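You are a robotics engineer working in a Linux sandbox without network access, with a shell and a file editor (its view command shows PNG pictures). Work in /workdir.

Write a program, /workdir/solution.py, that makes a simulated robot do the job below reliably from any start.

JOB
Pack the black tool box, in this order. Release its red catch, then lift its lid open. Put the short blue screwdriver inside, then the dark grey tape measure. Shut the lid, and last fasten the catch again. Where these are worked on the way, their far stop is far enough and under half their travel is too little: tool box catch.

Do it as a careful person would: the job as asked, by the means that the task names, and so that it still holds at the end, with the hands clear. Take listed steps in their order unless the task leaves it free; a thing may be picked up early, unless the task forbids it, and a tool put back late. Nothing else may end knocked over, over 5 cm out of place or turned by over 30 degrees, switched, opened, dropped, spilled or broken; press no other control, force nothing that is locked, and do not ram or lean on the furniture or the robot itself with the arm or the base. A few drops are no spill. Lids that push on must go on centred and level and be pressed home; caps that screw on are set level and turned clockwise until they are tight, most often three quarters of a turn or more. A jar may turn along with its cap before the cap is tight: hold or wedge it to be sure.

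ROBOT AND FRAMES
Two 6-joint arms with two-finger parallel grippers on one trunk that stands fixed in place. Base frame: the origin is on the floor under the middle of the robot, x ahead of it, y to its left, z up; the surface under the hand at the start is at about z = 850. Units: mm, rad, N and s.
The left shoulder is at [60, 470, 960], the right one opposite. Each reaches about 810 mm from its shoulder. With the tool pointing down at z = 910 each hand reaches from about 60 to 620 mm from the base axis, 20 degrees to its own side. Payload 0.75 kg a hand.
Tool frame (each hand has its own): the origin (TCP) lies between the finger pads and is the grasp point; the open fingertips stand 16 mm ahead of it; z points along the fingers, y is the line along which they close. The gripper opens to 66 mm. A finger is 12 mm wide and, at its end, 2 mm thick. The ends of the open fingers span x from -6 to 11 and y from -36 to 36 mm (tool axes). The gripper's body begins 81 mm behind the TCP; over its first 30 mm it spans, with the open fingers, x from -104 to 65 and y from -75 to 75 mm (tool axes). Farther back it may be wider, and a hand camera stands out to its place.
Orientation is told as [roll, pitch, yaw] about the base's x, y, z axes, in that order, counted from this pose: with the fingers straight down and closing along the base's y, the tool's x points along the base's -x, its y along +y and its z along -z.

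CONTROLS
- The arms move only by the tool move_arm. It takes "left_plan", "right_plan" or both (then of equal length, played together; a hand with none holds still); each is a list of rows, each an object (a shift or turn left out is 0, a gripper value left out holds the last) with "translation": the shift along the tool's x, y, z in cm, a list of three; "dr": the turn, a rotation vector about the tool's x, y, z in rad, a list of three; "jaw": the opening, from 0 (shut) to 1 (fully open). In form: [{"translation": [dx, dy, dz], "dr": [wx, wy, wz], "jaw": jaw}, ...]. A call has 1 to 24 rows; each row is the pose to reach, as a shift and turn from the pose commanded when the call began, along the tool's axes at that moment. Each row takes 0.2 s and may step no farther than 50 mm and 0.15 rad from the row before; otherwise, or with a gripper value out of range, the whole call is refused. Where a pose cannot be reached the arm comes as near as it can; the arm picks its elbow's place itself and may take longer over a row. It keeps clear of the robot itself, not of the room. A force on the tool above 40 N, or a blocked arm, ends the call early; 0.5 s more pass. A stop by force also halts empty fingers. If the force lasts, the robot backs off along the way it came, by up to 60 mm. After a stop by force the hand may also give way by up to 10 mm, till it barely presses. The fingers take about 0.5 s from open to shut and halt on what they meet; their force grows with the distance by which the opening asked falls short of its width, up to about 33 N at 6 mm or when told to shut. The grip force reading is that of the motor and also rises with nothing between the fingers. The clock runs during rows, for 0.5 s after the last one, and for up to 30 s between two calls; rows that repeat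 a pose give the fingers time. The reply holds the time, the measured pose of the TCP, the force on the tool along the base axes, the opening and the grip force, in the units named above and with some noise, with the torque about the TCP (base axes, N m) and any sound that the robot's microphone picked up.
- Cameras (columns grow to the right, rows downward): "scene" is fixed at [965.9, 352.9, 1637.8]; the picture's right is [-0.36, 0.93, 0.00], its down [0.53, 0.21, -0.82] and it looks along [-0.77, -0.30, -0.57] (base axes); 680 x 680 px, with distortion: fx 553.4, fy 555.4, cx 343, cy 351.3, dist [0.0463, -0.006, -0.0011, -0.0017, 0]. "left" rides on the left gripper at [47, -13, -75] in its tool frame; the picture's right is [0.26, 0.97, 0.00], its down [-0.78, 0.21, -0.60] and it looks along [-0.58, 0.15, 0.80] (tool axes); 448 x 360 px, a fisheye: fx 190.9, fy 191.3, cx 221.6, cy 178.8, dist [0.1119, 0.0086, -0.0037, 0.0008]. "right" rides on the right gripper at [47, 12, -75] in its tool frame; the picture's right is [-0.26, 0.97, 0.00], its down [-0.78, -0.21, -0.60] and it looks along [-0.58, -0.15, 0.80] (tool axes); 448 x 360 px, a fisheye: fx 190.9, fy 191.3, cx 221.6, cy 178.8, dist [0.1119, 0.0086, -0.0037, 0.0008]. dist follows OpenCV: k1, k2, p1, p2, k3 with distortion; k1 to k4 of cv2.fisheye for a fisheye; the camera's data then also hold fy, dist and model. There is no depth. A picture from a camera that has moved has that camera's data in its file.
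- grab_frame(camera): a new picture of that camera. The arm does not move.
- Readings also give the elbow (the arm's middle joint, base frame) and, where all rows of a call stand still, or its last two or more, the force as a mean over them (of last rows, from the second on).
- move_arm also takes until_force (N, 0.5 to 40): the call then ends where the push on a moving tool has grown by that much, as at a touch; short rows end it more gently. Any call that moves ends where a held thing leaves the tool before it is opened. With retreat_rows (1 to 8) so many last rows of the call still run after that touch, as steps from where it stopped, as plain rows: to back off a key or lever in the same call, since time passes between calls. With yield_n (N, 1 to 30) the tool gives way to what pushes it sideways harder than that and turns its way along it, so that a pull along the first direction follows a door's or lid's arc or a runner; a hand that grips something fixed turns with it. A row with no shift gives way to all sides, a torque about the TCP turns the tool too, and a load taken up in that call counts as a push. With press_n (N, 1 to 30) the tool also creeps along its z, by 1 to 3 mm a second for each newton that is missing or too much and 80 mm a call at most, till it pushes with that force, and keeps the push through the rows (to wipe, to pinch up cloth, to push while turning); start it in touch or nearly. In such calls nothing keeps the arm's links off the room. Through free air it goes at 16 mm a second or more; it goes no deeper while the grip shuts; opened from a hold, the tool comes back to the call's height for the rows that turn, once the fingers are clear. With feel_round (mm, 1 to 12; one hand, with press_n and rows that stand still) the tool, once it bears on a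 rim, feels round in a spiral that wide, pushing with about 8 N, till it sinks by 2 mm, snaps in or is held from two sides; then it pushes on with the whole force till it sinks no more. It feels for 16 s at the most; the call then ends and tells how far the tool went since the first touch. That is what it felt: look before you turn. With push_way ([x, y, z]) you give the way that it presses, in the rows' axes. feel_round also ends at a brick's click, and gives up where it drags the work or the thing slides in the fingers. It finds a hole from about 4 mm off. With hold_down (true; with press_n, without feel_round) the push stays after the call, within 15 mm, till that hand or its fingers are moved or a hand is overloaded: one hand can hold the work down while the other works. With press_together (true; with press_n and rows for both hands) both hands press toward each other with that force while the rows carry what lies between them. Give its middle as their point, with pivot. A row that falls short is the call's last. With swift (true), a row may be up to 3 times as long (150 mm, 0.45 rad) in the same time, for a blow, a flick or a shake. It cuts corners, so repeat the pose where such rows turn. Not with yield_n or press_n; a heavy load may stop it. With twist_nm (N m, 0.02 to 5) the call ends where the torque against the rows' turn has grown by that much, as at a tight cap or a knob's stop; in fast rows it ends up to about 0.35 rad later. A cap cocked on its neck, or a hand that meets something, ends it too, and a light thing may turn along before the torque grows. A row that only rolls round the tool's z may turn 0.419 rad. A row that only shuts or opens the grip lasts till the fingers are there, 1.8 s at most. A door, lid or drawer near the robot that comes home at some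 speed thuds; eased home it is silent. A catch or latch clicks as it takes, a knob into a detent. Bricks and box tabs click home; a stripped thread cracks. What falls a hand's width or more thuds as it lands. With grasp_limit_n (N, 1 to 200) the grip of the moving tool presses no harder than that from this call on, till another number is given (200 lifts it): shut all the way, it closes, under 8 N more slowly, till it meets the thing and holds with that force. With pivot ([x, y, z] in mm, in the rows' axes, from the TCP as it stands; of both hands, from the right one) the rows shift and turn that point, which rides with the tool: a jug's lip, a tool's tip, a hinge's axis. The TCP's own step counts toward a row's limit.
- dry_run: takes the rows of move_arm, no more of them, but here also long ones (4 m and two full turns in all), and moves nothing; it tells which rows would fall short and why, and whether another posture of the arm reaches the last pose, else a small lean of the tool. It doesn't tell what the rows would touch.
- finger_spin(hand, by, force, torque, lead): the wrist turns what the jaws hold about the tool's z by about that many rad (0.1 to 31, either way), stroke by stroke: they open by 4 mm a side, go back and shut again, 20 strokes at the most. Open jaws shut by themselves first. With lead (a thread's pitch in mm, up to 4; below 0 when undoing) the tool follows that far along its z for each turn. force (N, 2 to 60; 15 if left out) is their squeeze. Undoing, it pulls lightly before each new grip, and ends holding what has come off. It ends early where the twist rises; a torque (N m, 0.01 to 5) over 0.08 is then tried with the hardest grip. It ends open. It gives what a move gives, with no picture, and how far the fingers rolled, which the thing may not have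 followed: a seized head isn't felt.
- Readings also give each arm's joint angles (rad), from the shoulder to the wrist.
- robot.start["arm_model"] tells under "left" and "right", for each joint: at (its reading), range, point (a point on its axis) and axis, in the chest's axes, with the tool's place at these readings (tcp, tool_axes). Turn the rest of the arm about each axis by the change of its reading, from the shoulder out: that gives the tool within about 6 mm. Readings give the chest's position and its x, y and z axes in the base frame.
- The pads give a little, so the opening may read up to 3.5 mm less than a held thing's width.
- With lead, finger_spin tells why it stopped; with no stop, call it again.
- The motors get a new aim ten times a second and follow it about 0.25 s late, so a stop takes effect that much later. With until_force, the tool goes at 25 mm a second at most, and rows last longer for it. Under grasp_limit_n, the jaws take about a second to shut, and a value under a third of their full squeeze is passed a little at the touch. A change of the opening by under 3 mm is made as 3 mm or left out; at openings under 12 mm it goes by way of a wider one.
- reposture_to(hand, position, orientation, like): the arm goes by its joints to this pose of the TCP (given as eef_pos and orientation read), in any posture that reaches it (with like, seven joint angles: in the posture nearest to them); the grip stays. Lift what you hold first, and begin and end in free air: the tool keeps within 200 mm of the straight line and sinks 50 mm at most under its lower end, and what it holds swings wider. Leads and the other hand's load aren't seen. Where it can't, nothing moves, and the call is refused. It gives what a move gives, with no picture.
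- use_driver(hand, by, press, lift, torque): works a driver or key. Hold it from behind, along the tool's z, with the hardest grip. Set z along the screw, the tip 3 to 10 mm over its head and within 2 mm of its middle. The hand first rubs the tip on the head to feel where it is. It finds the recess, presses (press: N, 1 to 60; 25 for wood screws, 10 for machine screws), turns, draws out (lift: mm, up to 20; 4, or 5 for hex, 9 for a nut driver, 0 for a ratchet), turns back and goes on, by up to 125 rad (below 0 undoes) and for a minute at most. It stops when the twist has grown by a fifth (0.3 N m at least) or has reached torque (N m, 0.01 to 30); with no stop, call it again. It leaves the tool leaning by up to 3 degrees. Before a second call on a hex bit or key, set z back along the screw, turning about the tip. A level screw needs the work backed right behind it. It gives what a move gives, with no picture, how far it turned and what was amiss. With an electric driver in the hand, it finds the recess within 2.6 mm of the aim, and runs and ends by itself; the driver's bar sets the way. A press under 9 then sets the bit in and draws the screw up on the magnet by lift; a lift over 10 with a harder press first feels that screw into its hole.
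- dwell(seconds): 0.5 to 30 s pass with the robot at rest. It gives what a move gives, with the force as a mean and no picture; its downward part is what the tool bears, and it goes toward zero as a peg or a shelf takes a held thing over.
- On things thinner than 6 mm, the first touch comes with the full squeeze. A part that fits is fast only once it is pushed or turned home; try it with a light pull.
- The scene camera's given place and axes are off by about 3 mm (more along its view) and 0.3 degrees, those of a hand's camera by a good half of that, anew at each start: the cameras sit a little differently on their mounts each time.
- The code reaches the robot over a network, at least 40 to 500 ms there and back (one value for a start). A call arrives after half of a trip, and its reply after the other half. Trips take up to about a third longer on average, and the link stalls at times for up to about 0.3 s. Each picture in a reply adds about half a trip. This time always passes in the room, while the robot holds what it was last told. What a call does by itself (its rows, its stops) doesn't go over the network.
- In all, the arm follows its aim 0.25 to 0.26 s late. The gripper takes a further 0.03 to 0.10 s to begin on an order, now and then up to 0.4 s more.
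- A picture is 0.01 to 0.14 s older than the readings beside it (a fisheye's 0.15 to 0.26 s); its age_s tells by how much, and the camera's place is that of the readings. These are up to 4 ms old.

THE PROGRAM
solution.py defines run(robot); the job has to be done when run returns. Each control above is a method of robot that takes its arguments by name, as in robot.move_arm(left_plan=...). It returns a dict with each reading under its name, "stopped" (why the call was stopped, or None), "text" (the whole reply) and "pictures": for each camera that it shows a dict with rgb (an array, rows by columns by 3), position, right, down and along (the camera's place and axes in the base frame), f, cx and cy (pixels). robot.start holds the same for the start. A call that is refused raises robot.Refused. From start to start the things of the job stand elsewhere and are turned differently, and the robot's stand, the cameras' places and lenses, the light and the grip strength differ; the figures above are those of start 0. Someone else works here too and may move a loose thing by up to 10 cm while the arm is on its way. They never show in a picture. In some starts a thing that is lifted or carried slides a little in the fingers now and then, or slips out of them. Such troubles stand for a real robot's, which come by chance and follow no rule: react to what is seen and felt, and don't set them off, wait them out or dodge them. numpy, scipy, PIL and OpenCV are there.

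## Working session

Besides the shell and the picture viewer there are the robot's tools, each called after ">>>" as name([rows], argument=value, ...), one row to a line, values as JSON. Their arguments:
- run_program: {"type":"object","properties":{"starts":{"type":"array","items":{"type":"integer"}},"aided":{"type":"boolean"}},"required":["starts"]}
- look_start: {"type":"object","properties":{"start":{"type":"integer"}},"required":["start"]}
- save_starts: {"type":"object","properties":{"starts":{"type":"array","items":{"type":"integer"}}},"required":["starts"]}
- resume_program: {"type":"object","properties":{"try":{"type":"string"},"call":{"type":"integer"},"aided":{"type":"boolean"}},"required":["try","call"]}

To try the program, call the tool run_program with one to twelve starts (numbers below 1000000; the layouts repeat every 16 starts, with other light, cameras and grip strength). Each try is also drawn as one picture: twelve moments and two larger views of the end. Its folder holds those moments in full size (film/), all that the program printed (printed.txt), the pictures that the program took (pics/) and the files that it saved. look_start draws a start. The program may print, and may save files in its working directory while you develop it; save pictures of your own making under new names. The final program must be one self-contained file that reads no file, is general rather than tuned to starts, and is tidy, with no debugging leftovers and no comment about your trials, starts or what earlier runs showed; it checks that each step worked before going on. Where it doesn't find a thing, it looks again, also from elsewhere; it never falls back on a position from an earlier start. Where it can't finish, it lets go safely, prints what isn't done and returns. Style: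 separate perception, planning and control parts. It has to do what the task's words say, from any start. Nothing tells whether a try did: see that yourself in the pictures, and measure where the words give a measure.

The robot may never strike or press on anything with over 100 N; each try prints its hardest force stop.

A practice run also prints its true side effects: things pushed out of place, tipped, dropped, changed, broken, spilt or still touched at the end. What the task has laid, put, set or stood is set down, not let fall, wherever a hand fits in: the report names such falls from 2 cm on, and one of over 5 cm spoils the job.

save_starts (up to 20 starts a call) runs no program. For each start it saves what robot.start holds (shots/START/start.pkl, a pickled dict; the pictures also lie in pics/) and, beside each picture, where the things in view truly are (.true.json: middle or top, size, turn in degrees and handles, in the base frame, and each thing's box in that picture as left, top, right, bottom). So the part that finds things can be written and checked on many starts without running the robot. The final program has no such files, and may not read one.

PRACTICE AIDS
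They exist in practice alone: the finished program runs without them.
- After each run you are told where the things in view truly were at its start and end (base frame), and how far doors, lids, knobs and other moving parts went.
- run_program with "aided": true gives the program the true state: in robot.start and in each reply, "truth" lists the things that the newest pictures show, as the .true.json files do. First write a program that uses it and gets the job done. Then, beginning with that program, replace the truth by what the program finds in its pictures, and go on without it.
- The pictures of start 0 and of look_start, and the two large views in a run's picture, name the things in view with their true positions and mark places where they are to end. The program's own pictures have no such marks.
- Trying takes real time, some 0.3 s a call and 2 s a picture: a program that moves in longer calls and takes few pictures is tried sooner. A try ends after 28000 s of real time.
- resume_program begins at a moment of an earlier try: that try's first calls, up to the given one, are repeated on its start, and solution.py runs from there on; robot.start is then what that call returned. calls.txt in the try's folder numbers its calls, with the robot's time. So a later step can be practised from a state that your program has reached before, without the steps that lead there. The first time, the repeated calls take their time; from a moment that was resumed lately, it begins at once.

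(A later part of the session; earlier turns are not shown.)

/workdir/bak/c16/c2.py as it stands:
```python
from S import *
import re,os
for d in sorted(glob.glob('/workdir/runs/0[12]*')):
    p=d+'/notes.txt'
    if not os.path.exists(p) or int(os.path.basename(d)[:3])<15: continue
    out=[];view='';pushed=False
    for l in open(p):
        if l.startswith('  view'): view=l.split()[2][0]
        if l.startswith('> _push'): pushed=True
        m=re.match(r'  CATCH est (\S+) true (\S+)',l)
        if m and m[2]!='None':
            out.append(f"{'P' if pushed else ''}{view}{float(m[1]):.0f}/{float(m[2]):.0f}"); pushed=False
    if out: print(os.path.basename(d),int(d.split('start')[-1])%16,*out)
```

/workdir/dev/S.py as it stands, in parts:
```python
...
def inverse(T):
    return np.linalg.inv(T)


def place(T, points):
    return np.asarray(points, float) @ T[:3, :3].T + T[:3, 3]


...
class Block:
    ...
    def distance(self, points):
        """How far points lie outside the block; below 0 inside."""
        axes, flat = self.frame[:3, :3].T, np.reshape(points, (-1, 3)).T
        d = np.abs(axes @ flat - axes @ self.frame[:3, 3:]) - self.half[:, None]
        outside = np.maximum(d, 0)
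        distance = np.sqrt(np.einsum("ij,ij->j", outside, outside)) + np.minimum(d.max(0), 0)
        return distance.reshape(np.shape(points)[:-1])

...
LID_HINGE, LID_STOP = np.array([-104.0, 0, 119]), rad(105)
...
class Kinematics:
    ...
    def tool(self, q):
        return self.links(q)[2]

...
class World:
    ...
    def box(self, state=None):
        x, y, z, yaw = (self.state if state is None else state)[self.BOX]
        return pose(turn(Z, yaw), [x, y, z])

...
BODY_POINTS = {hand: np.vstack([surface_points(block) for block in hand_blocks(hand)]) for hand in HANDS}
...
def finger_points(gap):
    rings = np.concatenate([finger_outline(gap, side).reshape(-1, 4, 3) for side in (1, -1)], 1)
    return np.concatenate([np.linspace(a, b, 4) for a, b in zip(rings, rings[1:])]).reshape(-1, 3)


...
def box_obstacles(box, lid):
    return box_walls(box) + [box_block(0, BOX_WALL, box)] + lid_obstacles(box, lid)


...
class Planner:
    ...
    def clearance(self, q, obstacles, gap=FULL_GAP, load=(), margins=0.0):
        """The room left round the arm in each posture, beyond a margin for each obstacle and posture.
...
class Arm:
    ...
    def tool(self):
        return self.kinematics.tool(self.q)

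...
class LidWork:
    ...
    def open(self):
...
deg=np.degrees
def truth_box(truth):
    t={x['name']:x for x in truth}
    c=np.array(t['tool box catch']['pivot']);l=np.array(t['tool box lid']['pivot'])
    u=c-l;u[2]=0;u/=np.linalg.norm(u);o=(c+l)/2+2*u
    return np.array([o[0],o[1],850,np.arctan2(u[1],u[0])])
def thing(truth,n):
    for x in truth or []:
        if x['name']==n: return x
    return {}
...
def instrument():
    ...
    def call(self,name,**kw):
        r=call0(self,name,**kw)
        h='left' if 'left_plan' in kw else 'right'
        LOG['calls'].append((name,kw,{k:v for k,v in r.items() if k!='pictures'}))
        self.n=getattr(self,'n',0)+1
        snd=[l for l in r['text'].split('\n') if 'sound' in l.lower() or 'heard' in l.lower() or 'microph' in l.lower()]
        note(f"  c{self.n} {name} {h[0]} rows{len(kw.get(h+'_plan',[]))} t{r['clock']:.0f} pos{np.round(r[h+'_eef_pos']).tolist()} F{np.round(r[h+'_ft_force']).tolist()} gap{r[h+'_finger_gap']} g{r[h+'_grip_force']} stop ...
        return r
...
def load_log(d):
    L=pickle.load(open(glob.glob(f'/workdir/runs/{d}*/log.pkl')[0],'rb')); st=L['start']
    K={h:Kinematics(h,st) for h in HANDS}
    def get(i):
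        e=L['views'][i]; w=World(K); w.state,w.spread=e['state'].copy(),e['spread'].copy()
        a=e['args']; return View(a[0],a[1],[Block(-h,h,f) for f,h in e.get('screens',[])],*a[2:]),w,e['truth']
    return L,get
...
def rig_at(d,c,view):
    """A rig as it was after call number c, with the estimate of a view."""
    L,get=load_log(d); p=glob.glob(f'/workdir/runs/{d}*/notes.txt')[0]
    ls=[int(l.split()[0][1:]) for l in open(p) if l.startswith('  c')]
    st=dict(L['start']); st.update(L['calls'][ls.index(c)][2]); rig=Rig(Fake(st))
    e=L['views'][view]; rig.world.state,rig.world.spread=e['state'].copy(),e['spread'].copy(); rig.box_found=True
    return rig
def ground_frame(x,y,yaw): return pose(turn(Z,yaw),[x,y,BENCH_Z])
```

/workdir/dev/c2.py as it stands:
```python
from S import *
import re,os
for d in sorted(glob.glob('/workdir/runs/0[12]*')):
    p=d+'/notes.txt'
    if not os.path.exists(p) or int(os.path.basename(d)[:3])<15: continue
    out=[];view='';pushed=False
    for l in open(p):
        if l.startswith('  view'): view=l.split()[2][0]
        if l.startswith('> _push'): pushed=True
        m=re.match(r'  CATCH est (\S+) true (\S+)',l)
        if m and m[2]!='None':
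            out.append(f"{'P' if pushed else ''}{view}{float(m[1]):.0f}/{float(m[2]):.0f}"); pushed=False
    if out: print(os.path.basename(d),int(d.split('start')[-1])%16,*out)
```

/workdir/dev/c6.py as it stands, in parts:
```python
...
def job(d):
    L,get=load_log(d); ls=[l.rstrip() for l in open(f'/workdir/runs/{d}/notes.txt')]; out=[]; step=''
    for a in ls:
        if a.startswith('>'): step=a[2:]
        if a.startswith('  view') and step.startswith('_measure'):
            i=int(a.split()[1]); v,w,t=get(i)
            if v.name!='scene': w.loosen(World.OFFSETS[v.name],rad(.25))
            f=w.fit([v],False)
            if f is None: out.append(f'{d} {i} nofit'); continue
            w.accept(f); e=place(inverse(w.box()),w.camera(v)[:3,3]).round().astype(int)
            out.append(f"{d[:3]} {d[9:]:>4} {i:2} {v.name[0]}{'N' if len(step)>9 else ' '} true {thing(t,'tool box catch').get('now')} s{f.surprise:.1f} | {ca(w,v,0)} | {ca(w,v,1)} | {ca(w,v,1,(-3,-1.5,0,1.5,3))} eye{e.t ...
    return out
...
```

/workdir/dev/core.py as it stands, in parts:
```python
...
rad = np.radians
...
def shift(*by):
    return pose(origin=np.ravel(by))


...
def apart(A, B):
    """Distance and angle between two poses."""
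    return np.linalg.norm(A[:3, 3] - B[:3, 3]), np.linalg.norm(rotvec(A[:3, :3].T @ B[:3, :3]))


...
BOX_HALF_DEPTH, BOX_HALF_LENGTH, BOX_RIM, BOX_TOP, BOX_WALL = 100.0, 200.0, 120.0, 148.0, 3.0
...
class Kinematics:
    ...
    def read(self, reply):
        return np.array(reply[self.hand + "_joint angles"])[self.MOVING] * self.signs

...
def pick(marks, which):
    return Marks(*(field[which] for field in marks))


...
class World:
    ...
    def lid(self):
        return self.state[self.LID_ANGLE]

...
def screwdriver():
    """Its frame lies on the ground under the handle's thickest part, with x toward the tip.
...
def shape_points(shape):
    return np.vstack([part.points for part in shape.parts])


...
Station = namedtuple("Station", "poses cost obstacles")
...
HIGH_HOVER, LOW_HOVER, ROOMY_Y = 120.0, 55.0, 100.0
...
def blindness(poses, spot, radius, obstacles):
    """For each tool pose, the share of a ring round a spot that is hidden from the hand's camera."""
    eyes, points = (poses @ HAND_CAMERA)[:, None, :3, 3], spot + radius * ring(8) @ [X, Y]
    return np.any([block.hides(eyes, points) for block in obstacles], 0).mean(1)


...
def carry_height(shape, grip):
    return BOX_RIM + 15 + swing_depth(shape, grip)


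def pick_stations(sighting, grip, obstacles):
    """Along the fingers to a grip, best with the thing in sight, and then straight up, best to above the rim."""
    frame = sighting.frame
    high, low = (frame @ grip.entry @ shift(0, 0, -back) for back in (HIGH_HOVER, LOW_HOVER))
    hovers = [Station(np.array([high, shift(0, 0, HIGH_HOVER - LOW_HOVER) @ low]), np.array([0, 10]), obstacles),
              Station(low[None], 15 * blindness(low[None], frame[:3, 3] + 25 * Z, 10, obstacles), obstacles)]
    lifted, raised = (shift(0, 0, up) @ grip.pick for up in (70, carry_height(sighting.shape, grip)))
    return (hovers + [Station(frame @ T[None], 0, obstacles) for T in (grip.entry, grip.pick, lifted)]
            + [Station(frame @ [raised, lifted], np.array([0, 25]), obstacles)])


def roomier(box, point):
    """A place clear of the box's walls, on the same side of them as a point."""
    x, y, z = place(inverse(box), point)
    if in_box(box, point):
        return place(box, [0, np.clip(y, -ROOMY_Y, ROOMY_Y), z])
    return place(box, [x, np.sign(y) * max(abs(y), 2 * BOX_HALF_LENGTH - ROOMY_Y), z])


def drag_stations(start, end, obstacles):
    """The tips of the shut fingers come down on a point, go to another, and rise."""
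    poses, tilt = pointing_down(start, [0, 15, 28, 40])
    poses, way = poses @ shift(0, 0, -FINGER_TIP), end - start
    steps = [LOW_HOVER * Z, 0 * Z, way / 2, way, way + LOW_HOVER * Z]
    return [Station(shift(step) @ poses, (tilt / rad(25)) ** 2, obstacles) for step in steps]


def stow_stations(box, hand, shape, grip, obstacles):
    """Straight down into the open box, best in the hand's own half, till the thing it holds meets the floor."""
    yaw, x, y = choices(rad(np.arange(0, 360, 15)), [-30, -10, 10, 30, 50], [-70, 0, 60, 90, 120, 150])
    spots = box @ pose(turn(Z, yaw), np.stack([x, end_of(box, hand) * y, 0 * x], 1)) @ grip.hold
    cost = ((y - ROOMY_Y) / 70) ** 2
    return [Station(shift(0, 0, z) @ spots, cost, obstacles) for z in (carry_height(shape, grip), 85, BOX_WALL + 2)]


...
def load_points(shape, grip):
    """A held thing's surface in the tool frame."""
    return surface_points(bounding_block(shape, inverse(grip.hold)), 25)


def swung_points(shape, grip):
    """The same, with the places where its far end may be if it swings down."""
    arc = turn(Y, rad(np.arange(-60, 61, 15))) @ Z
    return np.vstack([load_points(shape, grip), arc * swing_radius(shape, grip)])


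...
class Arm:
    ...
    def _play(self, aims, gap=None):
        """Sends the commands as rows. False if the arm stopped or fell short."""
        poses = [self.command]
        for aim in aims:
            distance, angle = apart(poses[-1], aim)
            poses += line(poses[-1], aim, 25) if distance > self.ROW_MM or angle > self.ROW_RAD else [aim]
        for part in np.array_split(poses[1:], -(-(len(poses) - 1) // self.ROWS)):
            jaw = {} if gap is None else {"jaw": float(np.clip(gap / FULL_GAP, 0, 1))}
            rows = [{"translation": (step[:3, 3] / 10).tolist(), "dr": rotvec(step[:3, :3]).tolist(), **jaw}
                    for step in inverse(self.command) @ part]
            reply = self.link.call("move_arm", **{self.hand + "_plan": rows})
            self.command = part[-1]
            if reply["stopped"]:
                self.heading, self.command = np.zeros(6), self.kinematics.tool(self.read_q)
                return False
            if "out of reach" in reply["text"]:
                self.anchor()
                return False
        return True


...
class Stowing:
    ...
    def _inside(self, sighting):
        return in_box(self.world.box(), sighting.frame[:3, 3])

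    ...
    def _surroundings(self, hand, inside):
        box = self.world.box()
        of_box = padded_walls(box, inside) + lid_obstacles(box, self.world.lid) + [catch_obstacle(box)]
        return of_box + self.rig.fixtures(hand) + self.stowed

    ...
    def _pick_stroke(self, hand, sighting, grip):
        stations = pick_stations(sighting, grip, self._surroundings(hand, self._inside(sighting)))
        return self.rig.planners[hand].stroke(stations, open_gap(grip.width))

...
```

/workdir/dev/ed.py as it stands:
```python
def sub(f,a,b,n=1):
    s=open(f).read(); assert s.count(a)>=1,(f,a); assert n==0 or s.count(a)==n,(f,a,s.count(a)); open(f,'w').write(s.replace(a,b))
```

```bash
cd /workdir/dev; cat > c7.py <<'E'
from S import *
d='025_start2026'
rig=rig_at(d,65,19); h='left'; arm=rig.arms[h]; P=rig.planners[h]; box=rig.world.box()
L,get=load_log(d)
obs=box_obstacles(box,LID_STOP)
q0=arm.q; q1=rig_at(d,66,19).arms[h].q; q2=rig_at(d,67,19).arms[h].q
print(deg([q0,q1,q2]).round())
for a,b in ((q0,q1),(q1,q2)):
  for q in np.linspace(a,b,8):
    T=arm.kinematics.tool(q); pts=np.vstack([BODY_POINTS[h],finger_points(34)]); w=place(T,pts)
    dd=np.array([b.distance(w) for b in obs]); i,j=np.unravel_index(dd.argmin(),dd.shape)
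    print(place(inverse(box),T[:3,3]).round(),P.clearance(q,obs,34).round(),'hand',dd.min().round(),i,pts[j].round())
ls=[int(l.split()[0][1:]) for l in open(f'/workdir/runs/{d}/notes.txt') if l.startswith('  c')]
for c in (47,54,58,59,61,63,64,65,66,67,69,71):
    t=L['calls'][ls.index(c)][2]['truth']
    try: print(c,truth_box(t).round(3),[x['name'] for x in t][:3])
    except Exception as e: print(c,'-')
E
python c7.py
```

```text
[[ -15.   -8.  100.  -19.   76. -155.]
 [ -35.  -12.  103.  -17.   76. -141.]
 [ -48.   -3.   93.  -17.   79. -121.]]
[ -92. -260.  224.] [53.] hand 53.0 5 [ 9. 20. 16.]
[ -81. -245.  225.] [50.] hand 50.0 5 [ 65.  -1. -74.]
[ -69. -230.  225.] [44.] hand 44.0 5 [ 65. -23. -74.]
[ -57. -216.  225.] [48.] hand 48.0 5 [ 65. -23. -74.]
[ -44. -203.  226.] [56.] hand 56.0 5 [ 27. -44. -45.]
[ -30. -191.  226.] [53.] hand 53.0 5 [ 30. -76. -80.]
[ -16. -179.  226.] [58.] hand 58.0 5 [ 30. -76. -80.]
[  -2. -169.  226.] [70.] hand 70.0 5 [ 30. -76. -80.]
[  -2. -169.  226.] [70.] hand 70.0 5 [ 30. -76. -80.]
[   1. -158.  227.] [73.] hand 73.0 5 [ 30. -76. -80.]
[   5. -147.  227.] [77.] hand 77.0 5 [ 30. -76. -80.]
[   9. -136.  227.] [80.] hand 80.0 5 [-35. -76. -80.]
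[  13. -126.  227.] [80.] hand 80.0 5 [-35. -76. -80.]
[  18. -115.  227.] [82.] hand 82.0 5 [-35. -76. -80.]
[  23. -104.  227.] [84.] hand 84.0 5 [-35. -76. -80.]
[ 29. -93. 226.] [88.] hand 88.0 5 [-35. -76. -80.]
47 [311.     50.    850.      3.142] ['tool box catch', 'tool box lid', 'stubby screwdriver']
54 [311.     50.    850.      3.142] ['tool box catch', 'tool box lid', 'stubby screwdriver']
58 [311.     50.    850.      3.142] ['tool box catch', 'tool box lid', 'stubby screwdriver']
59 [311.     50.    850.      3.142] ['tool box catch', 'tool box lid', 'stubby screwdriver']
61 [311.     50.    850.      3.142] ['tool box catch', 'tool box lid', 'stubby screwdriver']
63 [311.     50.    850.      3.142] ['tool box catch', 'tool box lid', 'stubby screwdriver']
64 [311.     50.    850.      3.142] ['tool box catch', 'tool box lid', 'stubby screwdriver']
65 [311.     50.    850.      3.142] ['tool box catch', 'tool box lid', 'stubby screwdriver']
66 [311.     46.51  850.      3.137] ['tool box catch', 'tool box lid', 'stubby screwdriver']
67 [311.     46.51  850.      3.137] ['tool box catch', 'tool box lid', 'stubby screwdriver']
69 [311.     46.51  850.      3.137] ['tool box catch', 'tool box lid', 'stubby screwdriver']
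71 [311.     46.51  850.      3.137] ['tool box catch', 'tool box lid', 'stubby screwdriver']
```

```bash
cd /workdir/dev; cat >> c7.py <<'E'
print()
it=screwdriver(); sh=it.shapes[0]
g=min(sh.grips,key=lambda g:np.abs(g.pick[:3,2:].T-[[0.34,-0.2,-0.92],[-2.39,1.37,22.93]]).sum()+ apart(ground_frame(396,315,rad(-39))@g.pick,rig_at(d,64,19).arms[h].tool)[1])
load=load_points(sh,g); sw=swung_points(sh,g)
for a,b in ((rig_at(d,64,19).arms[h].q,q0),(q0,q1),(q1,q2)):
  for q in np.linspace(a,b,8):
    T=arm.kinematics.tool(q)
    print(place(inverse(box),T[:3,3]).round(),min(b.distance(place(T,load)).min() for b in obs).round(),min(b.distance(place(T,sw)).min() for b in obs).round(),min(b.distance(place(T@inverse(g.hold),shape_points(sh))).min() for b in obs).round())
for c in (64,65,66,67):
    r=L['calls'][ls.index(c)][2]; x=thing(r['truth'],'stubby screwdriver'); print(c,x.get('centre'),x.get('yaw'),x.get('tilt'),r['left_eef_pos'])
print([np.round(row['translation'],1).tolist() for row in L['calls'][ls.index(66)][1]['left_plan']])
E
python c7.py | tail -30
```

```text
[ -92. -261.   23.] 22.0 22.0 30.0
[ -99. -256.   50.] 22.0 22.0 28.0
[-104. -252.   78.] 21.0 21.0 28.0
[-106. -250.  107.] 7.0 7.0 21.0
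[-106. -250.  137.] -0.0 -0.0 16.0
[-104. -252.  166.] 1.0 1.0 14.0
[ -99. -255.  195.] -6.0 -6.0 4.0
[ -92. -260.  224.] -4.0 -4.0 9.0
[ -92. -260.  224.] -4.0 -4.0 9.0
[ -81. -245.  225.] -5.0 -5.0 -5.0
[ -69. -230.  225.] -2.0 -2.0 11.0
[ -57. -216.  225.] 15.0 15.0 28.0
[ -44. -203.  226.] 31.0 31.0 45.0
[ -30. -191.  226.] 49.0 31.0 64.0
[ -16. -179.  226.] 68.0 32.0 83.0
[  -2. -169.  226.] 81.0 36.0 87.0
[  -2. -169.  226.] 81.0 36.0 87.0
[   1. -158.  227.] 83.0 38.0 90.0
[   5. -147.  227.] 87.0 42.0 94.0
[   9. -136.  227.] 92.0 48.0 99.0
[  13. -126.  227.] 99.0 53.0 105.0
[  18. -115.  227.] 100.0 59.0 110.0
[  23. -104.  227.] 94.0 66.0 106.0
[ 29. -93. 226.] 89.0 70.0 101.0
64 [425.0, 296.0, 866.0] -38.0 0 [401.5, 318.0, 872.4]
65 [426.0, 296.0, 1068.0] -38.0 0 [402.0, 315.7, 1074.7]
66 [319.0, 195.0, 1070.0] -73.0 6 [310.0, 221.0, 1077.5]
67 [272.0, 119.0, 1069.0] -104.0 12 [277.7, 144.1, 1076.5]
[[-0.3, 0.6, 0.5], [-0.7, 1.9, 0.8], [-0.8, 3.1, 1.0], [-1.1, 4.3, 1.1], [-1.3, 5.5, 1.2], [-1.6, 6.6, 1.3], [-1.9, 7.8, 1.4], [-2.3, 8.9, 1.5], [-2.7, 10.0, 1.5], [-3.1, 11.1, 1.5], [-2.6, 11.6, 2.2], [-2.4, 12.3, 2.4], [-2.1, 12.9, 2.6]]
```

```bash
cd /workdir/dev; python - <<'E'
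from ed import sub
s=open('p3b_strokes.py').read()
a=s.index('def pick_stations'); b=s.index('def roomier'); c=s.index('def drag_stations')
new='''def pick_stations(box, sighting, grip, obstacles):
    """Along the fingers to a grip, best with the thing in sight, and then up, best to above the rim
    and a little away from the walls and the lid."""
    frame, spot = sighting.frame, sighting.frame[:3, 3]
    entry, grasp = frame @ grip.entry, frame @ grip.pick
    high, low = (entry @ shift(0, 0, -back) for back in (HIGH_HOVER, LOW_HOVER))
    lifted, raised = (shift(0, 0, up) @ grasp for up in (70, carry_height(sighting.shape, grip)))
    aside = shift(np.clip(roomier(box, spot) - spot, -50, 50))
    return [Station(np.array([high, shift(0, 0, HIGH_HOVER - LOW_HOVER) @ low]), np.array([0, 10]), obstacles),
            Station(low[None], 15 * blindness(low[None], spot + 25 * Z, 10, obstacles), obstacles),
            *(Station(T[None], 0, obstacles) for T in (entry, grasp, lifted)),
            Station(np.array([aside @ raised, raised, lifted]), np.array([0, 6, 25]), obstacles)]


'''
s=s[:a]+s[b:c]+new+s[c:]
open('p3b_strokes.py','w').write(s)
sub('p3b_strokes.py','''    return [Station(shift(0, 0, z) @ spots, cost, obstacles) for z in (carry_height(shape, grip), 85, BOX_WALL + 2)]''',
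'''    heights = (carry_height(shape, grip), BOX_RIM - 15, BOX_WALL + 2)
    return [Station(shift(0, 0, z) @ spots, cost, obstacles) for z in heights]''')
sub('p3b_strokes.py','"""Straight down into the open box,','"""Down into the open box,')
sub('p6_job.py','stations = pick_stations(sighting, grip, self._surroundings(hand, self._inside(sighting)))','stations = pick_stations(self.world.box(), sighting, grip, self._surroundings(hand, self._inside(sighting)))')
E
./build.sh dbg.py; awk 'length>120' core.py; cat drop.py; cat f4.py | head -50
```

```text
from S import *
_put=Stowing._put; _stow=Stowing.stow; ARMED=[0]; ROUNDS=3
def put(self,held):
    if not ARMED[0]: 
        r=_put(self,held); ARMED.append(r); return r
    ARMED[0]=0; arm=self.rig.arms[held.hand]; P=self.rig.planners[held.hand]
    box=self.world.box(); rng=np.random.default_rng(int(arm.tool[0,3]*100))
    for _ in range(30):
        spot=box@pose(turn(Z,rng.uniform(0,6.3)),[rng.uniform(-60,60),end_of(box,held.hand)*rng.uniform(110,195),rng.uniform(150,165)])@held.grip.hold
        st=P.stroke([Station(spot[None],0,self._surroundings(held.hand,True))],47,near=arm.q,stiffness=.02)
        if st.cost<8: break
    try:
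        self._carry(held,st.postures[0])
    except Exception as e: note('hook',e)
    note('> FORCED DROP',place(inverse(box),arm.tool[:3,3]).round())
    arm.set_gap(open_gap(held.grip.width))
    return False
def stow(self,item):
    for k in range(ROUNDS):
        ARMED[:]=[1]; t0=self.rig.link.reply['clock']
        if k: self.stowed.pop()
        try: _stow(self,item); r='ok' if ARMED[-1] is True else 'LEFT'
        except Trouble as e: r='TROUBLE '+str(e); self.stowed.append(self.stowed[-1] if self.stowed else MAST); self.rig.stand_clear()
        print('RESULT',item.name[:4],k,r,round(self.rig.link.reply['clock']-t0)); note('> RESULT',r)
        if r!='ok': break
Stowing._put=put; Stowing.stow=stow
LidWork.shut=lambda self:None
_tt=CatchWork.turn_to
CatchWork.turn_to=lambda self,g: _tt(self,g) if g else None
from f1 import *
import multiprocessing as mp
def sample_pose(rng,shape,end):
    pts=shape_points(shape)
    while True:
        yaw=rng.uniform(-np.pi,np.pi); p=pts@turn(Z,yaw).T
        lo=-np.array([97,197])-p[:,:2].min(0); hi=np.array([97,197])-p[:,:2].max(0)
        c=np.array([rng.normal(10,55),end*rng.normal(120,55)])
        return pose(turn(Z,yaw),[*np.clip(c,lo+.5,hi-.5),3]),np.minimum(np.clip(c,lo,hi)-lo,hi-np.clip(c,lo,hi))
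def one(a):
    s,which,k=a; rng=np.random.default_rng(s); rig,t=setup(s); parked(rig); S=Stowing(rig); rig.park=lambda h:None
    item=screwdriver() if which=='s' else tape_measure(); sh=item.shapes[k]; box=rig.world.box(); out=[]
    for _ in range(10):
        F,gap=sample_pose(rng,sh,end_of(box,item.hand)); sg=Sighting(box@F,sh)
        best=None
        for h in (item.hand,other(item.hand)):
            c=[g.cost+S._pick_stroke(h,sg,g).cost for g in sh.grips]
            if np.isfinite(min(c)): best=(h[0],sh.grips[np.argmin(c)].width,round(min(c))); break
        out.append((s,F[:2,3].round().tolist(),round(deg(np.arctan2(F[1,0],F[0,0]))),gap.round().tolist(),best))
    return out
if __name__=='__main__':
    R=sum(mp.Pool(2).map(one,[(s,sys.argv[1],int(sys.argv[2])) for s in range(16)]),[])
    print(collections.Counter(r[-1] and r[-1][:2] for r in R))
    for r in [r for r in R if not r[-1]][:int(sys.argv[3])]: print(r[:-1])
```

>>> run_program(starts=[2026,2030,2031,2032,2033,2034,2035,2039,2042,2043,2044,2045], aided=true)

```text
start 2026: the program ran to its end; ended at 277 s after 117 calls; force stops 0; side effects: none; picture: runs/026_start2026/film.png
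truly, at the start (base frame, mm): tool box catch middle [200.0, 59.0, 961.0], turned to 0.0 degrees (shut 0.0, open 70.0); tool box lid middle [311.0, 50.0, 996.0], turned to -0.0 degrees (shut 0.0, open 105.0); stubby screwdriver middle [326.0, 305.0, 866.0], turned -32.0 degrees; tool box middle [315.0, 50.0, 912.0], turned 0.0 degrees; tape measure middle [396.0, -291.0, 883.0], turned 147.0 degrees; ball bearing middle [511.0, 120.0, 859.0], turned -90.0 degrees; ball bearing middle [541.0, 230.0, 859.0], turned -90.0 degrees
truly, at the end (base frame, mm): tool box catch middle [199.0, 52.0, 961.0], turned to 0.0 degrees (shut 0.0, open 70.0); tool box lid middle [310.0, 46.0, 996.0], turned to -0.0 degrees (shut 0.0, open 105.0); tool box middle [314.0, 46.0, 912.0], turned 1.0 degrees; bronze bush of cover one middle [511.0, 370.0, 884.0], slid to 0.0 (shut 0.0, open 14.0); bearing cover middle [511.0, 370.0, 865.0], turned -90.0 degrees; press ram middle [720.0, 550.0, 1074.0], slid to -0.0 (shut 0.0, open 42.0); press lever middle [741.0, 491.0, 1227.0], turned to -0.0 degrees (shut 0.0, open 95.0); bronze bush of cover two middle [631.0, 380.0, 884.0], slid to 0.0 (shut 0.0, open 14.0)
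truly, parts that move: tool box catch turns from 0 (shut) to 70 (open) degrees: 0 at the start, 0 to 70 on the way, 0 at the end; tool box lid turns from 0 (shut) to 105 (open) degrees: -0 at the start, -0 to 105 on the way, -0 at the end; bronze bush of cover one slides from 0 (shut) to 14 (open) mm: 0 at the start, 0 to 0 on the way, 0 at the end; press ram slides from 0 (shut) to 42 (open) mm: -0 at the start, -0 to -0 on the way, -0 at the end; press lever turns from 0 (shut) to 95 (open) degrees: -0 at the start, -0 to -0 on the way, -0 at the end; bronze bush of cover two slides from 0 (shut) to 14 (open) mm: 0 at the start, 0 to 0 on the way, 0 at the end; left bench drawer slides from 0 (shut) to 380 (open) mm: 0 at the start, 0 to 0 on the way, 0 at the end; right bench drawer slides from 0 (shut) to 380 (open) mm: 0 at the start, 0 to 0 on the way, 0 at the end
The tool box is packed and fastened.

start 2030: the program ran to its end; ended at 289 s after 132 calls; force stops 0; side effects: none; picture: runs/026_start2030/film.png
truly, at the start (base frame, mm): tool box catch middle [284.0, -7.0, 961.0], turned to 0.0 degrees (shut 0.0, open 70.0); tool box lid middle [395.0, -17.0, 996.0], turned to -0.0 degrees (shut 0.0, open 105.0); stubby screwdriver middle [394.0, 294.0, 866.0], turned -37.0 degrees; tool box middle [399.0, -17.0, 912.0], turned 0.0 degrees; tape measure middle [446.0, -339.0, 883.0], turned 112.0 degrees
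truly, at the end (base frame, mm): tool box catch middle [288.0, -12.0, 961.0], turned to 0.0 degrees (shut 0.0, open 70.0); tool box lid middle [399.0, -19.0, 996.0], turned to -0.0 degrees (shut 0.0, open 105.0); tool box middle [403.0, -19.0, 912.0], turned 1.0 degrees
truly, parts that move: tool box catch turns from 0 (shut) to 70 (open) degrees: 0 at the start, 0 to 70 on the way, 0 at the end; tool box lid turns from 0 (shut) to 105 (open) degrees: -0 at the start, -0 to 105 on the way, -0 at the end; bronze bush of cover one slides from 0 (shut) to 14 (open) mm: 0 at the start, 0 to 0 on the way, 0 at the end; bronze bush of cover two slides from 0 (shut) to 14 (open) mm: 0 at the start, 0 to 0 on the way, 0 at the end; heater switch turns from 0 (shut) to 90 (open) degrees: 0 at the start, 0 to 0 on the way, 0 at the end; right bench drawer slides from 0 (shut) to 380 (open) mm: 0 at the start, 0 to 0 on the way, 0 at the end; parts scale tare button slides from 0 (shut) to 2 (open) mm: -0 at the start, -0 to -0 on the way, -0 at the end; left bench drawer slides from 0 (shut) to 380 (open) mm: 0 at the start, 0 to 0 on the way, 0 at the end
The tool box is packed and fastened.

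start 2031: the program ran to its end; ended at 279 s after 118 calls; force stops 0; side effects: none; picture: runs/026_start2031/film.png
truly, at the start (base frame, mm): tool box catch middle [241.0, 59.0, 961.0], turned to 0.0 degrees (shut 0.0, open 70.0); tool box lid middle [352.0, 50.0, 996.0], turned to -0.0 degrees (shut 0.0, open 105.0); stubby screwdriver middle [401.0, 398.0, 866.0], turned -139.0 degrees; tool box middle [356.0, 50.0, 912.0], turned 0.0 degrees; tape measure middle [312.0, -293.0, 883.0], turned 141.0 degrees; ball bearing middle [552.0, 120.0, 859.0], turned -90.0 degrees; bronze bush of cover one middle [552.0, 370.0, 884.0], slid to 0.0 (shut 0.0, open 14.0); ball bearing middle [582.0, 230.0, 859.0], turned -90.0 degrees
truly, at the end (base frame, mm): tool box catch middle [243.0, 54.0, 961.0], turned to 0.0 degrees (shut 0.0, open 70.0); tool box lid middle [354.0, 47.0, 996.0], turned to -0.0 degrees (shut 0.0, open 105.0); tool box middle [358.0, 47.0, 912.0], turned 1.0 degrees; bronze bush of cover one middle [552.0, 370.0, 884.0], slid to 0.0 (shut 0.0, open 14.0); bearing cover middle [552.0, 370.0, 865.0], turned -90.0 degrees
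truly, parts that move: tool box catch turns from 0 (shut) to 70 (open) degrees: 0 at the start, 0 to 70 on the way, 0 at the end; tool box lid turns from 0 (shut) to 105 (open) degrees: -0 at the start, -0 to 105 on the way, -0 at the end; bronze bush of cover one slides from 0 (shut) to 14 (open) mm: 0 at the start, 0 to 0 on the way, 0 at the end; bronze bush of cover two slides from 0 (shut) to 14 (open) mm: 0 at the start, 0 to 0 on the way, 0 at the end; left bench drawer slides from 0 (shut) to 380 (open) mm: 0 at the start, 0 to 0 on the way, 0 at the end; right bench drawer slides from 0 (shut) to 380 (open) mm: 0 at the start, 0 to 0 on the way, 0 at the end; parts scale tare button slides from 0 (shut) to 2 (open) mm: -0 at the start, -0 to -0 on the way, -0 at the end; press ram slides from 0 (shut) to 42 (open) mm: -0 at the start, -0 to -0 on the way, -0 at the end
The tool box is packed and fastened.

start 2032: the program ran to its end; ended at 286 s after 122 calls; force stops 0; side effects: none; picture: runs/026_start2032/film.png
truly, at the start (base frame, mm): tool box catch middle [455.0, -68.0, 961.0], turned to 0.0 degrees (shut 0.0, open 70.0); tool box lid middle [346.0, -89.0, 996.0], turned to -0.0 degrees (shut 0.0, open 105.0); stubby screwdriver middle [274.0, 339.0, 866.0], turned 138.0 degrees; tool box middle [342.0, -90.0, 912.0], turned -165.0 degrees; tape measure middle [317.0, -409.0, 883.0], turned -82.0 degrees; press ram middle [720.0, 500.0, 1074.0], slid to -0.0 (shut 0.0, open 42.0); press lever middle [741.0, 441.0, 1227.0], turned to -0.0 degrees (shut 0.0, open 95.0)
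truly, at the end (base frame, mm): tool box catch middle [452.0, -61.0, 961.0], turned to 0.0 degrees (shut 0.0, open 70.0); tool box lid middle [344.0, -83.0, 996.0], turned to -0.0 degrees (shut 0.0, open 105.0); tool box middle [340.0, -84.0, 912.0], turned -164.0 degrees; press ram middle [720.0, 500.0, 1074.0], slid to -0.0 (shut 0.0, open 42.0)
truly, parts that move: tool box catch turns from 0 (shut) to 70 (open) degrees: 0 at the start, 0 to 70 on the way, 0 at the end; tool box lid turns from 0 (shut) to 105 (open) degrees: -0 at the start, -0 to 105 on the way, -0 at the end; press ram slides from 0 (shut) to 42 (open) mm: -0 at the start, -0 to -0 on the way, -0 at the end; press lever turns from 0 (shut) to 95 (open) degrees: -0 at the start, -0 to -0 on the way, -0 at the end; bronze bush of cover one slides from 0 (shut) to 14 (open) mm: 0 at the start, 0 to 0 on the way, 0 at the end; right bench drawer slides from 0 (shut) to 380 (open) mm: 0 at the start, 0 to 0 on the way, 0 at the end; heater switch turns from 0 (shut) to 90 (open) degrees: 0 at the start, 0 to 0 on the way, 0 at the end; bronze bush of cover two slides from 0 (shut) to 14 (open) mm: 0 at the start, 0 to 0 on the way, 0 at the end
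The tool box is packed and fastened.

start 2033: the program ran to its end; ended at 293 s after 119 calls; force stops 0; side effects: none; picture: runs/026_start2033/film.png
truly, at the start (base frame, mm): tool box catch middle [221.0, -52.0, 961.0], turned to 0.0 degrees (shut 0.0, open 70.0); tool box lid middle [332.0, -52.0, 996.0], turned to -0.0 degrees (shut 0.0, open 105.0); stubby screwdriver middle [260.0, 259.0, 866.0], turned -156.0 degrees; tool box middle [336.0, -52.0, 912.0], turned 4.0 degrees; tape measure middle [320.0, -331.0, 883.0], turned 33.0 degrees; grease tin middle [580.0, -114.0, 869.0], turned -90.0 degrees; press ram middle [720.0, 500.0, 1074.0], slid to -0.0 (shut 0.0, open 42.0); press lever middle [741.0, 441.0, 1227.0], turned to -0.0 degrees (shut 0.0, open 95.0)
truly, at the end (base frame, mm): tool box catch middle [223.0, -60.0, 961.0], turned to 0.0 degrees (shut 0.0, open 70.0); tool box lid middle [334.0, -58.0, 996.0], turned to -0.0 degrees (shut 0.0, open 105.0); tool box middle [338.0, -58.0, 912.0], turned 5.0 degrees; press ram middle [720.0, 500.0, 1074.0], slid to -0.0 (shut 0.0, open 42.0); press lever middle [741.0, 441.0, 1227.0], turned to -0.0 degrees (shut 0.0, open 95.0)
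truly, parts that move: tool box catch turns from 0 (shut) to 70 (open) degrees: 0 at the start, 0 to 70 on the way, 0 at the end; tool box lid turns from 0 (shut) to 105 (open) degrees: -0 at the start, -0 to 105 on the way, -0 at the end; press ram slides from 0 (shut) to 42 (open) mm: -0 at the start, -0 to -0 on the way, -0 at the end; press lever turns from 0 (shut) to 95 (open) degrees: -0 at the start, -0 to -0 on the way, -0 at the end; bronze bush of cover one slides from 0 (shut) to 14 (open) mm: 0 at the start, 0 to 0 on the way, 0 at the end; right bench drawer slides from 0 (shut) to 380 (open) mm: 0 at the start, 0 to 0 on the way, 0 at the end; left bench drawer slides from 0 (shut) to 380 (open) mm: 0 at the start, 0 to 0 on the way, 0 at the end; parts scale tare button slides from 0 (shut) to 2 (open) mm: -0 at the start, -0 to -0 on the way, -0 at the end
The tool box is packed and fastened.

start 2034: the program ran to its end; ended at 268 s after 117 calls; force stops 0; side effects: none; picture: runs/026_start2034/film.png
truly, at the start (base frame, mm): tool box catch middle [314.0, -25.0, 961.0], turned to 0.0 degrees (shut 0.0, open 70.0); tool box lid middle [422.0, -52.0, 996.0], turned to -0.0 degrees (shut 0.0, open 105.0); stubby screwdriver middle [461.0, 382.0, 866.0], turned -55.0 degrees; tool box middle [426.0, -53.0, 912.0], turned -9.0 degrees; tape measure middle [328.0, -389.0, 883.0], turned 99.0 degrees
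truly, at the end (base frame, mm): tool box catch middle [317.0, -30.0, 961.0], turned to 0.0 degrees (shut 0.0, open 70.0); tool box lid middle [425.0, -55.0, 996.0], turned to -0.0 degrees (shut 0.0, open 105.0); tool box middle [429.0, -56.0, 912.0], turned -8.0 degrees
truly, parts that move: tool box catch turns from 0 (shut) to 70 (open) degrees: 0 at the start, 0 to 70 on the way, 0 at the end; tool box lid turns from 0 (shut) to 105 (open) degrees: -0 at the start, -0 to 105 on the way, -0 at the end; right bench drawer slides from 0 (shut) to 380 (open) mm: 0 at the start, 0 to 0 on the way, 0 at the end; bronze bush of cover one slides from 0 (shut) to 14 (open) mm: 0 at the start, 0 to 0 on the way, 0 at the end; left bench drawer slides from 0 (shut) to 380 (open) mm: 0 at the start, 0 to 0 on the way, 0 at the end; bronze bush of cover two slides from 0 (shut) to 14 (open) mm: 0 at the start, 0 to 0 on the way, 0 at the end; press ram slides from 0 (shut) to 42 (open) mm: -0 at the start, -0 to -0 on the way, -0 at the end; press lever turns from 0 (shut) to 95 (open) degrees: -0 at the start, -0 to -0 on the way, -0 at the end
The tool box is packed and fastened.

start 2035: the program ran to its end; ended at 271 s after 116 calls; force stops 0; side effects: none; picture: runs/026_start2035/film.png
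truly, at the start (base frame, mm): tool box catch middle [258.0, 22.0, 961.0], turned to 0.0 degrees (shut 0.0, open 70.0); tool box lid middle [368.0, 6.0, 996.0], turned to -0.0 degrees (shut 0.0, open 105.0); stubby screwdriver middle [368.0, 417.0, 866.0], turned 153.0 degrees; tool box middle [372.0, 6.0, 912.0], turned -4.0 degrees; tape measure middle [406.0, -397.0, 883.0], turned 77.0 degrees; bronze bush of cover one middle [620.0, 322.0, 884.0], slid to 0.0 (shut 0.0, open 14.0)
truly, at the end (base frame, mm): tool box catch middle [264.0, 15.0, 961.0], turned to 0.0 degrees (shut 0.0, open 70.0); tool box lid middle [374.0, 1.0, 996.0], turned to -0.0 degrees (shut 0.0, open 105.0); tool box middle [378.0, 1.0, 912.0], turned -3.0 degrees
truly, parts that move: tool box catch turns from 0 (shut) to 70 (open) degrees: 0 at the start, 0 to 70 on the way, 0 at the end; tool box lid turns from 0 (shut) to 105 (open) degrees: -0 at the start, -0 to 105 on the way, -0 at the end; bronze bush of cover one slides from 0 (shut) to 14 (open) mm: 0 at the start, 0 to 0 on the way, 0 at the end; left bench drawer slides from 0 (shut) to 380 (open) mm: 0 at the start, 0 to 0 on the way, 0 at the end; press ram slides from 0 (shut) to 42 (open) mm: -0 at the start, -0 to -0 on the way, -0 at the end; press lever turns from 0 (shut) to 95 (open) degrees: -0 at the start, -0 to -0 on the way, -0 at the end; bronze bush of cover two slides from 0 (shut) to 14 (open) mm: 0 at the start, 0 to 0 on the way, 0 at the end; right bench drawer slides from 0 (shut) to 380 (open) mm: 0 at the start, 0 to 0 on the way, 0 at the end
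The tool box is packed and fastened.

start 2039: the program ran to its end; ended at 245 s after 112 calls; force stops 0; side effects: none; picture: runs/026_start2039/film.png
truly, at the start (base frame, mm): tool box catch middle [255.0, -137.0, 961.0], turned to 0.0 degrees (shut 0.0, open 70.0); tool box lid middle [365.0, -120.0, 996.0], turned to -0.0 degrees (shut 0.0, open 105.0); stubby screwdriver middle [332.0, 176.0, 866.0], turned 155.0 degrees; tool box middle [369.0, -119.0, 912.0], turned 13.0 degrees; tape measure middle [437.0, -412.0, 883.0], turned -103.0 degrees; press ram middle [720.0, 500.0, 1074.0], slid to -0.0 (shut 0.0, open 42.0); press lever middle [741.0, 441.0, 1227.0], turned to -0.0 degrees (shut 0.0, open 95.0)
truly, at the end (base frame, mm): tool box catch middle [255.0, -137.0, 961.0], turned to 0.0 degrees (shut 0.0, open 70.0); tool box lid middle [364.0, -120.0, 996.0], turned to -0.0 degrees (shut 0.0, open 105.0); stubby screwdriver middle [342.0, -7.0, 869.0], turned 118.0 degrees; tool box middle [368.0, -119.0, 912.0], turned 13.0 degrees; tape measure middle [396.0, -200.0, 886.0], turned -76.0 degrees; press ram middle [720.0, 500.0, 1074.0], slid to -0.0 (shut 0.0, open 42.0); press lever middle [741.0, 441.0, 1227.0], turned to -0.0 degrees (shut 0.0, open 95.0)
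truly, parts that move: tool box catch turns from 0 (shut) to 70 (open) degrees: 0 at the start, 0 to 70 on the way, 0 at the end; tool box lid turns from 0 (shut) to 105 (open) degrees: -0 at the start, -0 to 105 on the way, -0 at the end; press ram slides from 0 (shut) to 42 (open) mm: -0 at the start, -0 to -0 on the way, -0 at the end; press lever turns from 0 (shut) to 95 (open) degrees: -0 at the start, -0 to -0 on the way, -0 at the end; bronze bush of cover one slides from 0 (shut) to 14 (open) mm: 0 at the start, 0 to 0 on the way, 0 at the end; right bench drawer slides from 0 (shut) to 380 (open) mm: 0 at the start, 0 to 0 on the way, 0 at the end; left bench drawer slides from 0 (shut) to 380 (open) mm: 0 at the start, 0 to 0 on the way, 0 at the end; bronze bush of cover two slides from 0 (shut) to 14 (open) mm: 0 at the start, 0 to 0 on the way, 0 at the end
The tool box is packed and fastened.

start 2042: the program ran to its end; ended at 309 s after 132 calls; force stops 0; side effects: none; picture: runs/026_start2042/film.png
truly, at the start (base frame, mm): tool box catch middle [200.0, 59.0, 961.0], turned to 0.0 degrees (shut 0.0, open 70.0); tool box lid middle [311.0, 50.0, 996.0], turned to -0.0 degrees (shut 0.0, open 105.0); stubby screwdriver middle [326.0, 305.0, 866.0], turned -32.0 degrees; tool box middle [315.0, 50.0, 912.0], turned 0.0 degrees; tape measure middle [396.0, -291.0, 883.0], turned 147.0 degrees; bronze bush of cover one middle [511.0, 370.0, 884.0], slid to 0.0 (shut 0.0, open 14.0); ball bearing middle [511.0, 120.0, 859.0], turned -90.0 degrees; ball bearing middle [541.0, 230.0, 859.0], turned -90.0 degrees; bearing cover middle [511.0, 370.0, 865.0], turned -90.0 degrees
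truly, at the end (base frame, mm): tool box catch middle [201.0, 50.0, 961.0], turned to 0.0 degrees (shut 0.0, open 70.0); tool box lid middle [312.0, 43.0, 996.0], turned to -0.0 degrees (shut 0.0, open 105.0); tool box middle [316.0, 43.0, 912.0], turned 1.0 degrees; bearing cover middle [511.0, 370.0, 865.0], turned -90.0 degrees
truly, parts that move: tool box catch turns from 0 (shut) to 70 (open) degrees: 0 at the start, 0 to 70 on the way, 0 at the end; tool box lid turns from 0 (shut) to 105 (open) degrees: -0 at the start, -0 to 105 on the way, -0 at the end; bronze bush of cover one slides from 0 (shut) to 14 (open) mm: 0 at the start, 0 to 0 on the way, 0 at the end; press ram slides from 0 (shut) to 42 (open) mm: -0 at the start, -0 to -0 on the way, -0 at the end; press lever turns from 0 (shut) to 95 (open) degrees: -0 at the start, -0 to -0 on the way, -0 at the end; bronze bush of cover two slides from 0 (shut) to 14 (open) mm: 0 at the start, 0 to 0 on the way, 0 at the end; left bench drawer slides from 0 (shut) to 380 (open) mm: 0 at the start, 0 to 0 on the way, 0 at the end; right bench drawer slides from 0 (shut) to 380 (open) mm: 0 at the start, 0 to 0 on the way, 0 at the end
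The tool box is packed and fastened.

start 2043: the program ran to its end; ended at 271 s after 116 calls; force stops 0; side effects: none; picture: runs/026_start2043/film.png
truly, at the start (base frame, mm): tool box catch middle [373.0, -41.0, 961.0], turned to 0.0 degrees (shut 0.0, open 70.0); tool box lid middle [484.0, -50.0, 996.0], turned to -0.0 degrees (shut 0.0, open 105.0); stubby screwdriver middle [459.0, 262.0, 866.0], turned -23.0 degrees; tool box middle [488.0, -50.0, 912.0], turned 0.0 degrees; tape measure middle [536.0, -304.0, 883.0], turned -4.0 degrees
truly, at the end (base frame, mm): tool box catch middle [372.0, -43.0, 961.0], turned to 0.0 degrees (shut 0.0, open 70.0); tool box lid middle [483.0, -52.0, 996.0], turned to -0.0 degrees (shut 0.0, open 105.0); tool box middle [487.0, -52.0, 912.0], turned 0.0 degrees
truly, parts that move: tool box catch turns from 0 (shut) to 70 (open) degrees: 0 at the start, 0 to 70 on the way, 0 at the end; tool box lid turns from 0 (shut) to 105 (open) degrees: -0 at the start, -0 to 105 on the way, -0 at the end; right bench drawer slides from 0 (shut) to 380 (open) mm: 0 at the start, 0 to 0 on the way, 0 at the end; bronze bush of cover one slides from 0 (shut) to 14 (open) mm: 0 at the start, 0 to 0 on the way, 0 at the end; left bench drawer slides from 0 (shut) to 380 (open) mm: 0 at the start, 0 to 0 on the way, 0 at the end; bronze bush of cover two slides from 0 (shut) to 14 (open) mm: 0 at the start, 0 to 0 on the way, 0 at the end; heater switch turns from 0 (shut) to 90 (open) degrees: 0 at the start, 0 to 0 on the way, 0 at the end; press lever turns from 0 (shut) to 95 (open) degrees: -0 at the start, -0 to -0 on the way, -0 at the end
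The tool box is packed and fastened.

start 2044: the program ran to its end; ended at 239 s after 114 calls; force stops 0; side effects: none; picture: runs/026_start2044/film.png
truly, at the start (base frame, mm): tool box catch middle [465.0, -96.0, 961.0], turned to 0.0 degrees (shut 0.0, open 70.0); tool box lid middle [354.0, -97.0, 996.0], turned to -0.0 degrees (shut 0.0, open 105.0); stubby screwdriver middle [313.0, 283.0, 866.0], turned -54.0 degrees; tool box middle [350.0, -97.0, 912.0], turned -175.0 degrees; tape measure middle [407.0, -347.0, 883.0], turned -162.0 degrees; press ram middle [720.0, 500.0, 1074.0], slid to -0.0 (shut 0.0, open 42.0); press lever middle [741.0, 441.0, 1227.0], turned to -0.0 degrees (shut 0.0, open 95.0)
truly, at the end (base frame, mm): tool box catch middle [465.0, -96.0, 961.0], turned to 0.0 degrees (shut 0.0, open 70.0); tool box lid middle [354.0, -97.0, 996.0], turned to -0.0 degrees (shut 0.0, open 105.0); stubby screwdriver middle [337.0, -35.0, 869.0], turned -84.0 degrees; tool box middle [350.0, -97.0, 912.0], turned -175.0 degrees; tape measure middle [392.0, -216.0, 886.0], turned -178.0 degrees
truly, parts that move: tool box catch turns from 0 (shut) to 70 (open) degrees: 0 at the start, 0 to 70 on the way, 0 at the end; tool box lid turns from 0 (shut) to 105 (open) degrees: -0 at the start, -0 to 105 on the way, -0 at the end; press ram slides from 0 (shut) to 42 (open) mm: -0 at the start, -0 to -0 on the way, -0 at the end; press lever turns from 0 (shut) to 95 (open) degrees: -0 at the start, -0 to -0 on the way, -0 at the end; bronze bush of cover one slides from 0 (shut) to 14 (open) mm: 0 at the start, 0 to 0 on the way, 0 at the end; bronze bush of cover two slides from 0 (shut) to 14 (open) mm: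 0 at the start, 0 to 0 on the way, 0 at the end; right bench drawer slides from 0 (shut) to 380 (open) mm: 0 at the start, 0 to 0 on the way, 0 at the end; heater switch turns from 0 (shut) to 90 (open) degrees: 0 at the start, 0 to 0 on the way, 0 at the end
The tool box is packed and fastened.

start 2045: the program ran to its end; ended at 240 s after 110 calls; force stops 0; side effects: none; picture: runs/026_start2045/film.png
truly, at the start (base frame, mm): tool box catch middle [431.0, -103.0, 961.0], turned to 0.0 degrees (shut 0.0, open 70.0); tool box lid middle [321.0, -88.0, 996.0], turned to -0.0 degrees (shut 0.0, open 105.0); stubby screwdriver middle [310.0, 271.0, 866.0], turned -163.0 degrees; tool box middle [317.0, -88.0, 912.0], turned 177.0 degrees; tape measure middle [268.0, -367.0, 883.0], turned 134.0 degrees; grease tin middle [514.0, -150.0, 869.0], turned -90.0 degrees; ball bearing middle [504.0, -30.0, 859.0], turned -90.0 degrees; press ram middle [720.0, 400.0, 1074.0], slid to -0.0 (shut 0.0, open 42.0); bronze bush of cover one middle [504.0, 220.0, 884.0], slid to 0.0 (shut 0.0, open 14.0)
truly, at the end (base frame, mm): tool box catch middle [430.0, -97.0, 961.0], turned to 0.0 degrees (shut 0.0, open 70.0); tool box lid middle [319.0, -85.0, 996.0], turned to -0.0 degrees (shut 0.0, open 105.0); stubby screwdriver middle [305.0, -50.0, 869.0], turned -107.0 degrees; tool box middle [315.0, -84.0, 912.0], turned 178.0 degrees; tape measure middle [310.0, -168.0, 886.0], turned 163.0 degrees; bronze bush of cover one middle [504.0, 220.0, 884.0], slid to 0.0 (shut 0.0, open 14.0)
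truly, parts that move: tool box catch turns from 0 (shut) to 70 (open) degrees: 0 at the start, 0 to 70 on the way, 0 at the end; tool box lid turns from 0 (shut) to 105 (open) degrees: -0 at the start, -0 to 105 on the way, -0 at the end; press ram slides from 0 (shut) to 42 (open) mm: -0 at the start, -0 to -0 on the way, -0 at the end; bronze bush of cover one slides from 0 (shut) to 14 (open) mm: 0 at the start, 0 to 0 on the way, 0 at the end; bronze bush of cover two slides from 0 (shut) to 14 (open) mm: 0 at the start, 0 to 0 on the way, 0 at the end; left bench drawer slides from 0 (shut) to 380 (open) mm: 0 at the start, 0 to 0 on the way, 0 at the end; press lever turns from 0 (shut) to 95 (open) degrees: -0 at the start, -0 to -0 on the way, -0 at the end; right bench drawer slides from 0 (shut) to 380 (open) mm: 0 at the start, 0 to 0 on the way, 0 at the end
The tool box is packed and fastened.
```

```bash
cd /workdir/dev; python tl.py '026*'; python sw.py '026*'; python c2.py | grep ^026
```

```text
== 026_start2026
== 026_start2030
    _raise_handle right c39 r rows10 BOX 3,3,0.3 lid 21.1
    _push c126 l rows2 BOX 0,-3,0.6 lid -0.0
== 026_start2031
    _push c112 l rows2 BOX 0,-3,0.6 lid -0.0
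== 026_start2032
== 026_start2033
    _push c112 l rows13 BOX 1,-4,0.6 lid -0.0
== 026_start2034
    _push c111 l rows2 BOX -1,-3,0.5 lid -0.0
== 026_start2035
    _push c111 l rows15 BOX 1,-3,0.6 lid -0.0
    _push c112 l rows2 BOX 2,-3,0.6 lid -0.0
== 026_start2039
== 026_start2042
    _pick tape measure  right c75 r rows13  STOP lid 105.0
    _push c124 l rows13 BOX 0,-3,0.6 lid -0.0
== 026_start2043
    _lower_handle right c96 r rows16  ['heard: thud lid -0.0
== 026_start2044
== 026_start2045
    _push c105 r rows2 BOX 0,3,0.6 lid -0.0
026_start2026 | st g31 at[-1, 10] d1/0° d7/3° | ta g30 at[4, 19] d1/c1 d3/c3
026_start2030 | st g24 at[-5, 0] d1/0° d2/2° | ta g24 at[4, 5] d1/c1 d2/c2
026_start2031 | st g21 at[-1, 4] d2/3° d5/1° | ta g21 at[4, 7] d2/c2 d2/c2
026_start2032 | st g24 at[-3, 2] d8/3° d12/6° | ta g24 at[4, 17] d0/c0 d3/c3
026_start2033 | st g28 at[3, 2] d2/2° d5/1° | ta g28 at[1, 20] d3/c3 d4/c4
026_start2034 | st g32 at[0, 2] d1/1° d6/4° | ta g33 at[2, 8] d1/c1 d2/c2
026_start2035 | st g32 at[1, 1] d2/3° d4/2° | ta g33 at[4, 11] d5/c5 d9/c9
026_start2039 | st g33 at[-2, 4] d0/1° d1/1° | ta g33 at[1, 7] d2/c2 d6/c6
026_start2042 | st g33 at[0, 9] d2/0° d6/3° | ta g33 at[-1, 18] d1/c1 d3/c3
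026_start2043 | st g29 at[-3, 8] d1/3° d4/3° | ta g28 at[-1, 15] d1/c1 d5/c5
026_start2044 | st g28 at[-3, 2] d3/0° d5/2° | ta g28 at[0, 12] d1/c1 d7/c7
026_start2045 | st g25 at[0, 6] d2/0° d4/2° | ta g26 at[11, 11] d2/c2 d5/c5
026_start2026 10 l0/0 Pl70/70 l64/70 Pl0/0
026_start2030 14 r4/0 Pl70/70 r60/70 Pl0/0
026_start2031 15 l0/0 Pl70/70 l65/70 Pl0/0
026_start2032 0 r0/0 Pr65/70 r70/70 Pr0/0
026_start2033 1 r2/0 Pl70/70 r63/70 Pl0/0
026_start2034 2 r2/0 Pl70/70 r68/70 Pl0/0
026_start2035 3 l1/0 Pl70/70 l69/70 Pl0/0
026_start2039 7 r1/0 Pr70/70 r64/70 Pr1/0
026_start2042 10 l0/0 Pl70/70 l66/70 Pl0/0
026_start2043 11 r2/0 Pl70/70 r63/70 Pl0/0
026_start2044 12 r0/0 Pr66/70 r70/70 Pr0/0
026_start2045 13 r1/0 Pr66/70 r70/70 Pr0/0
```

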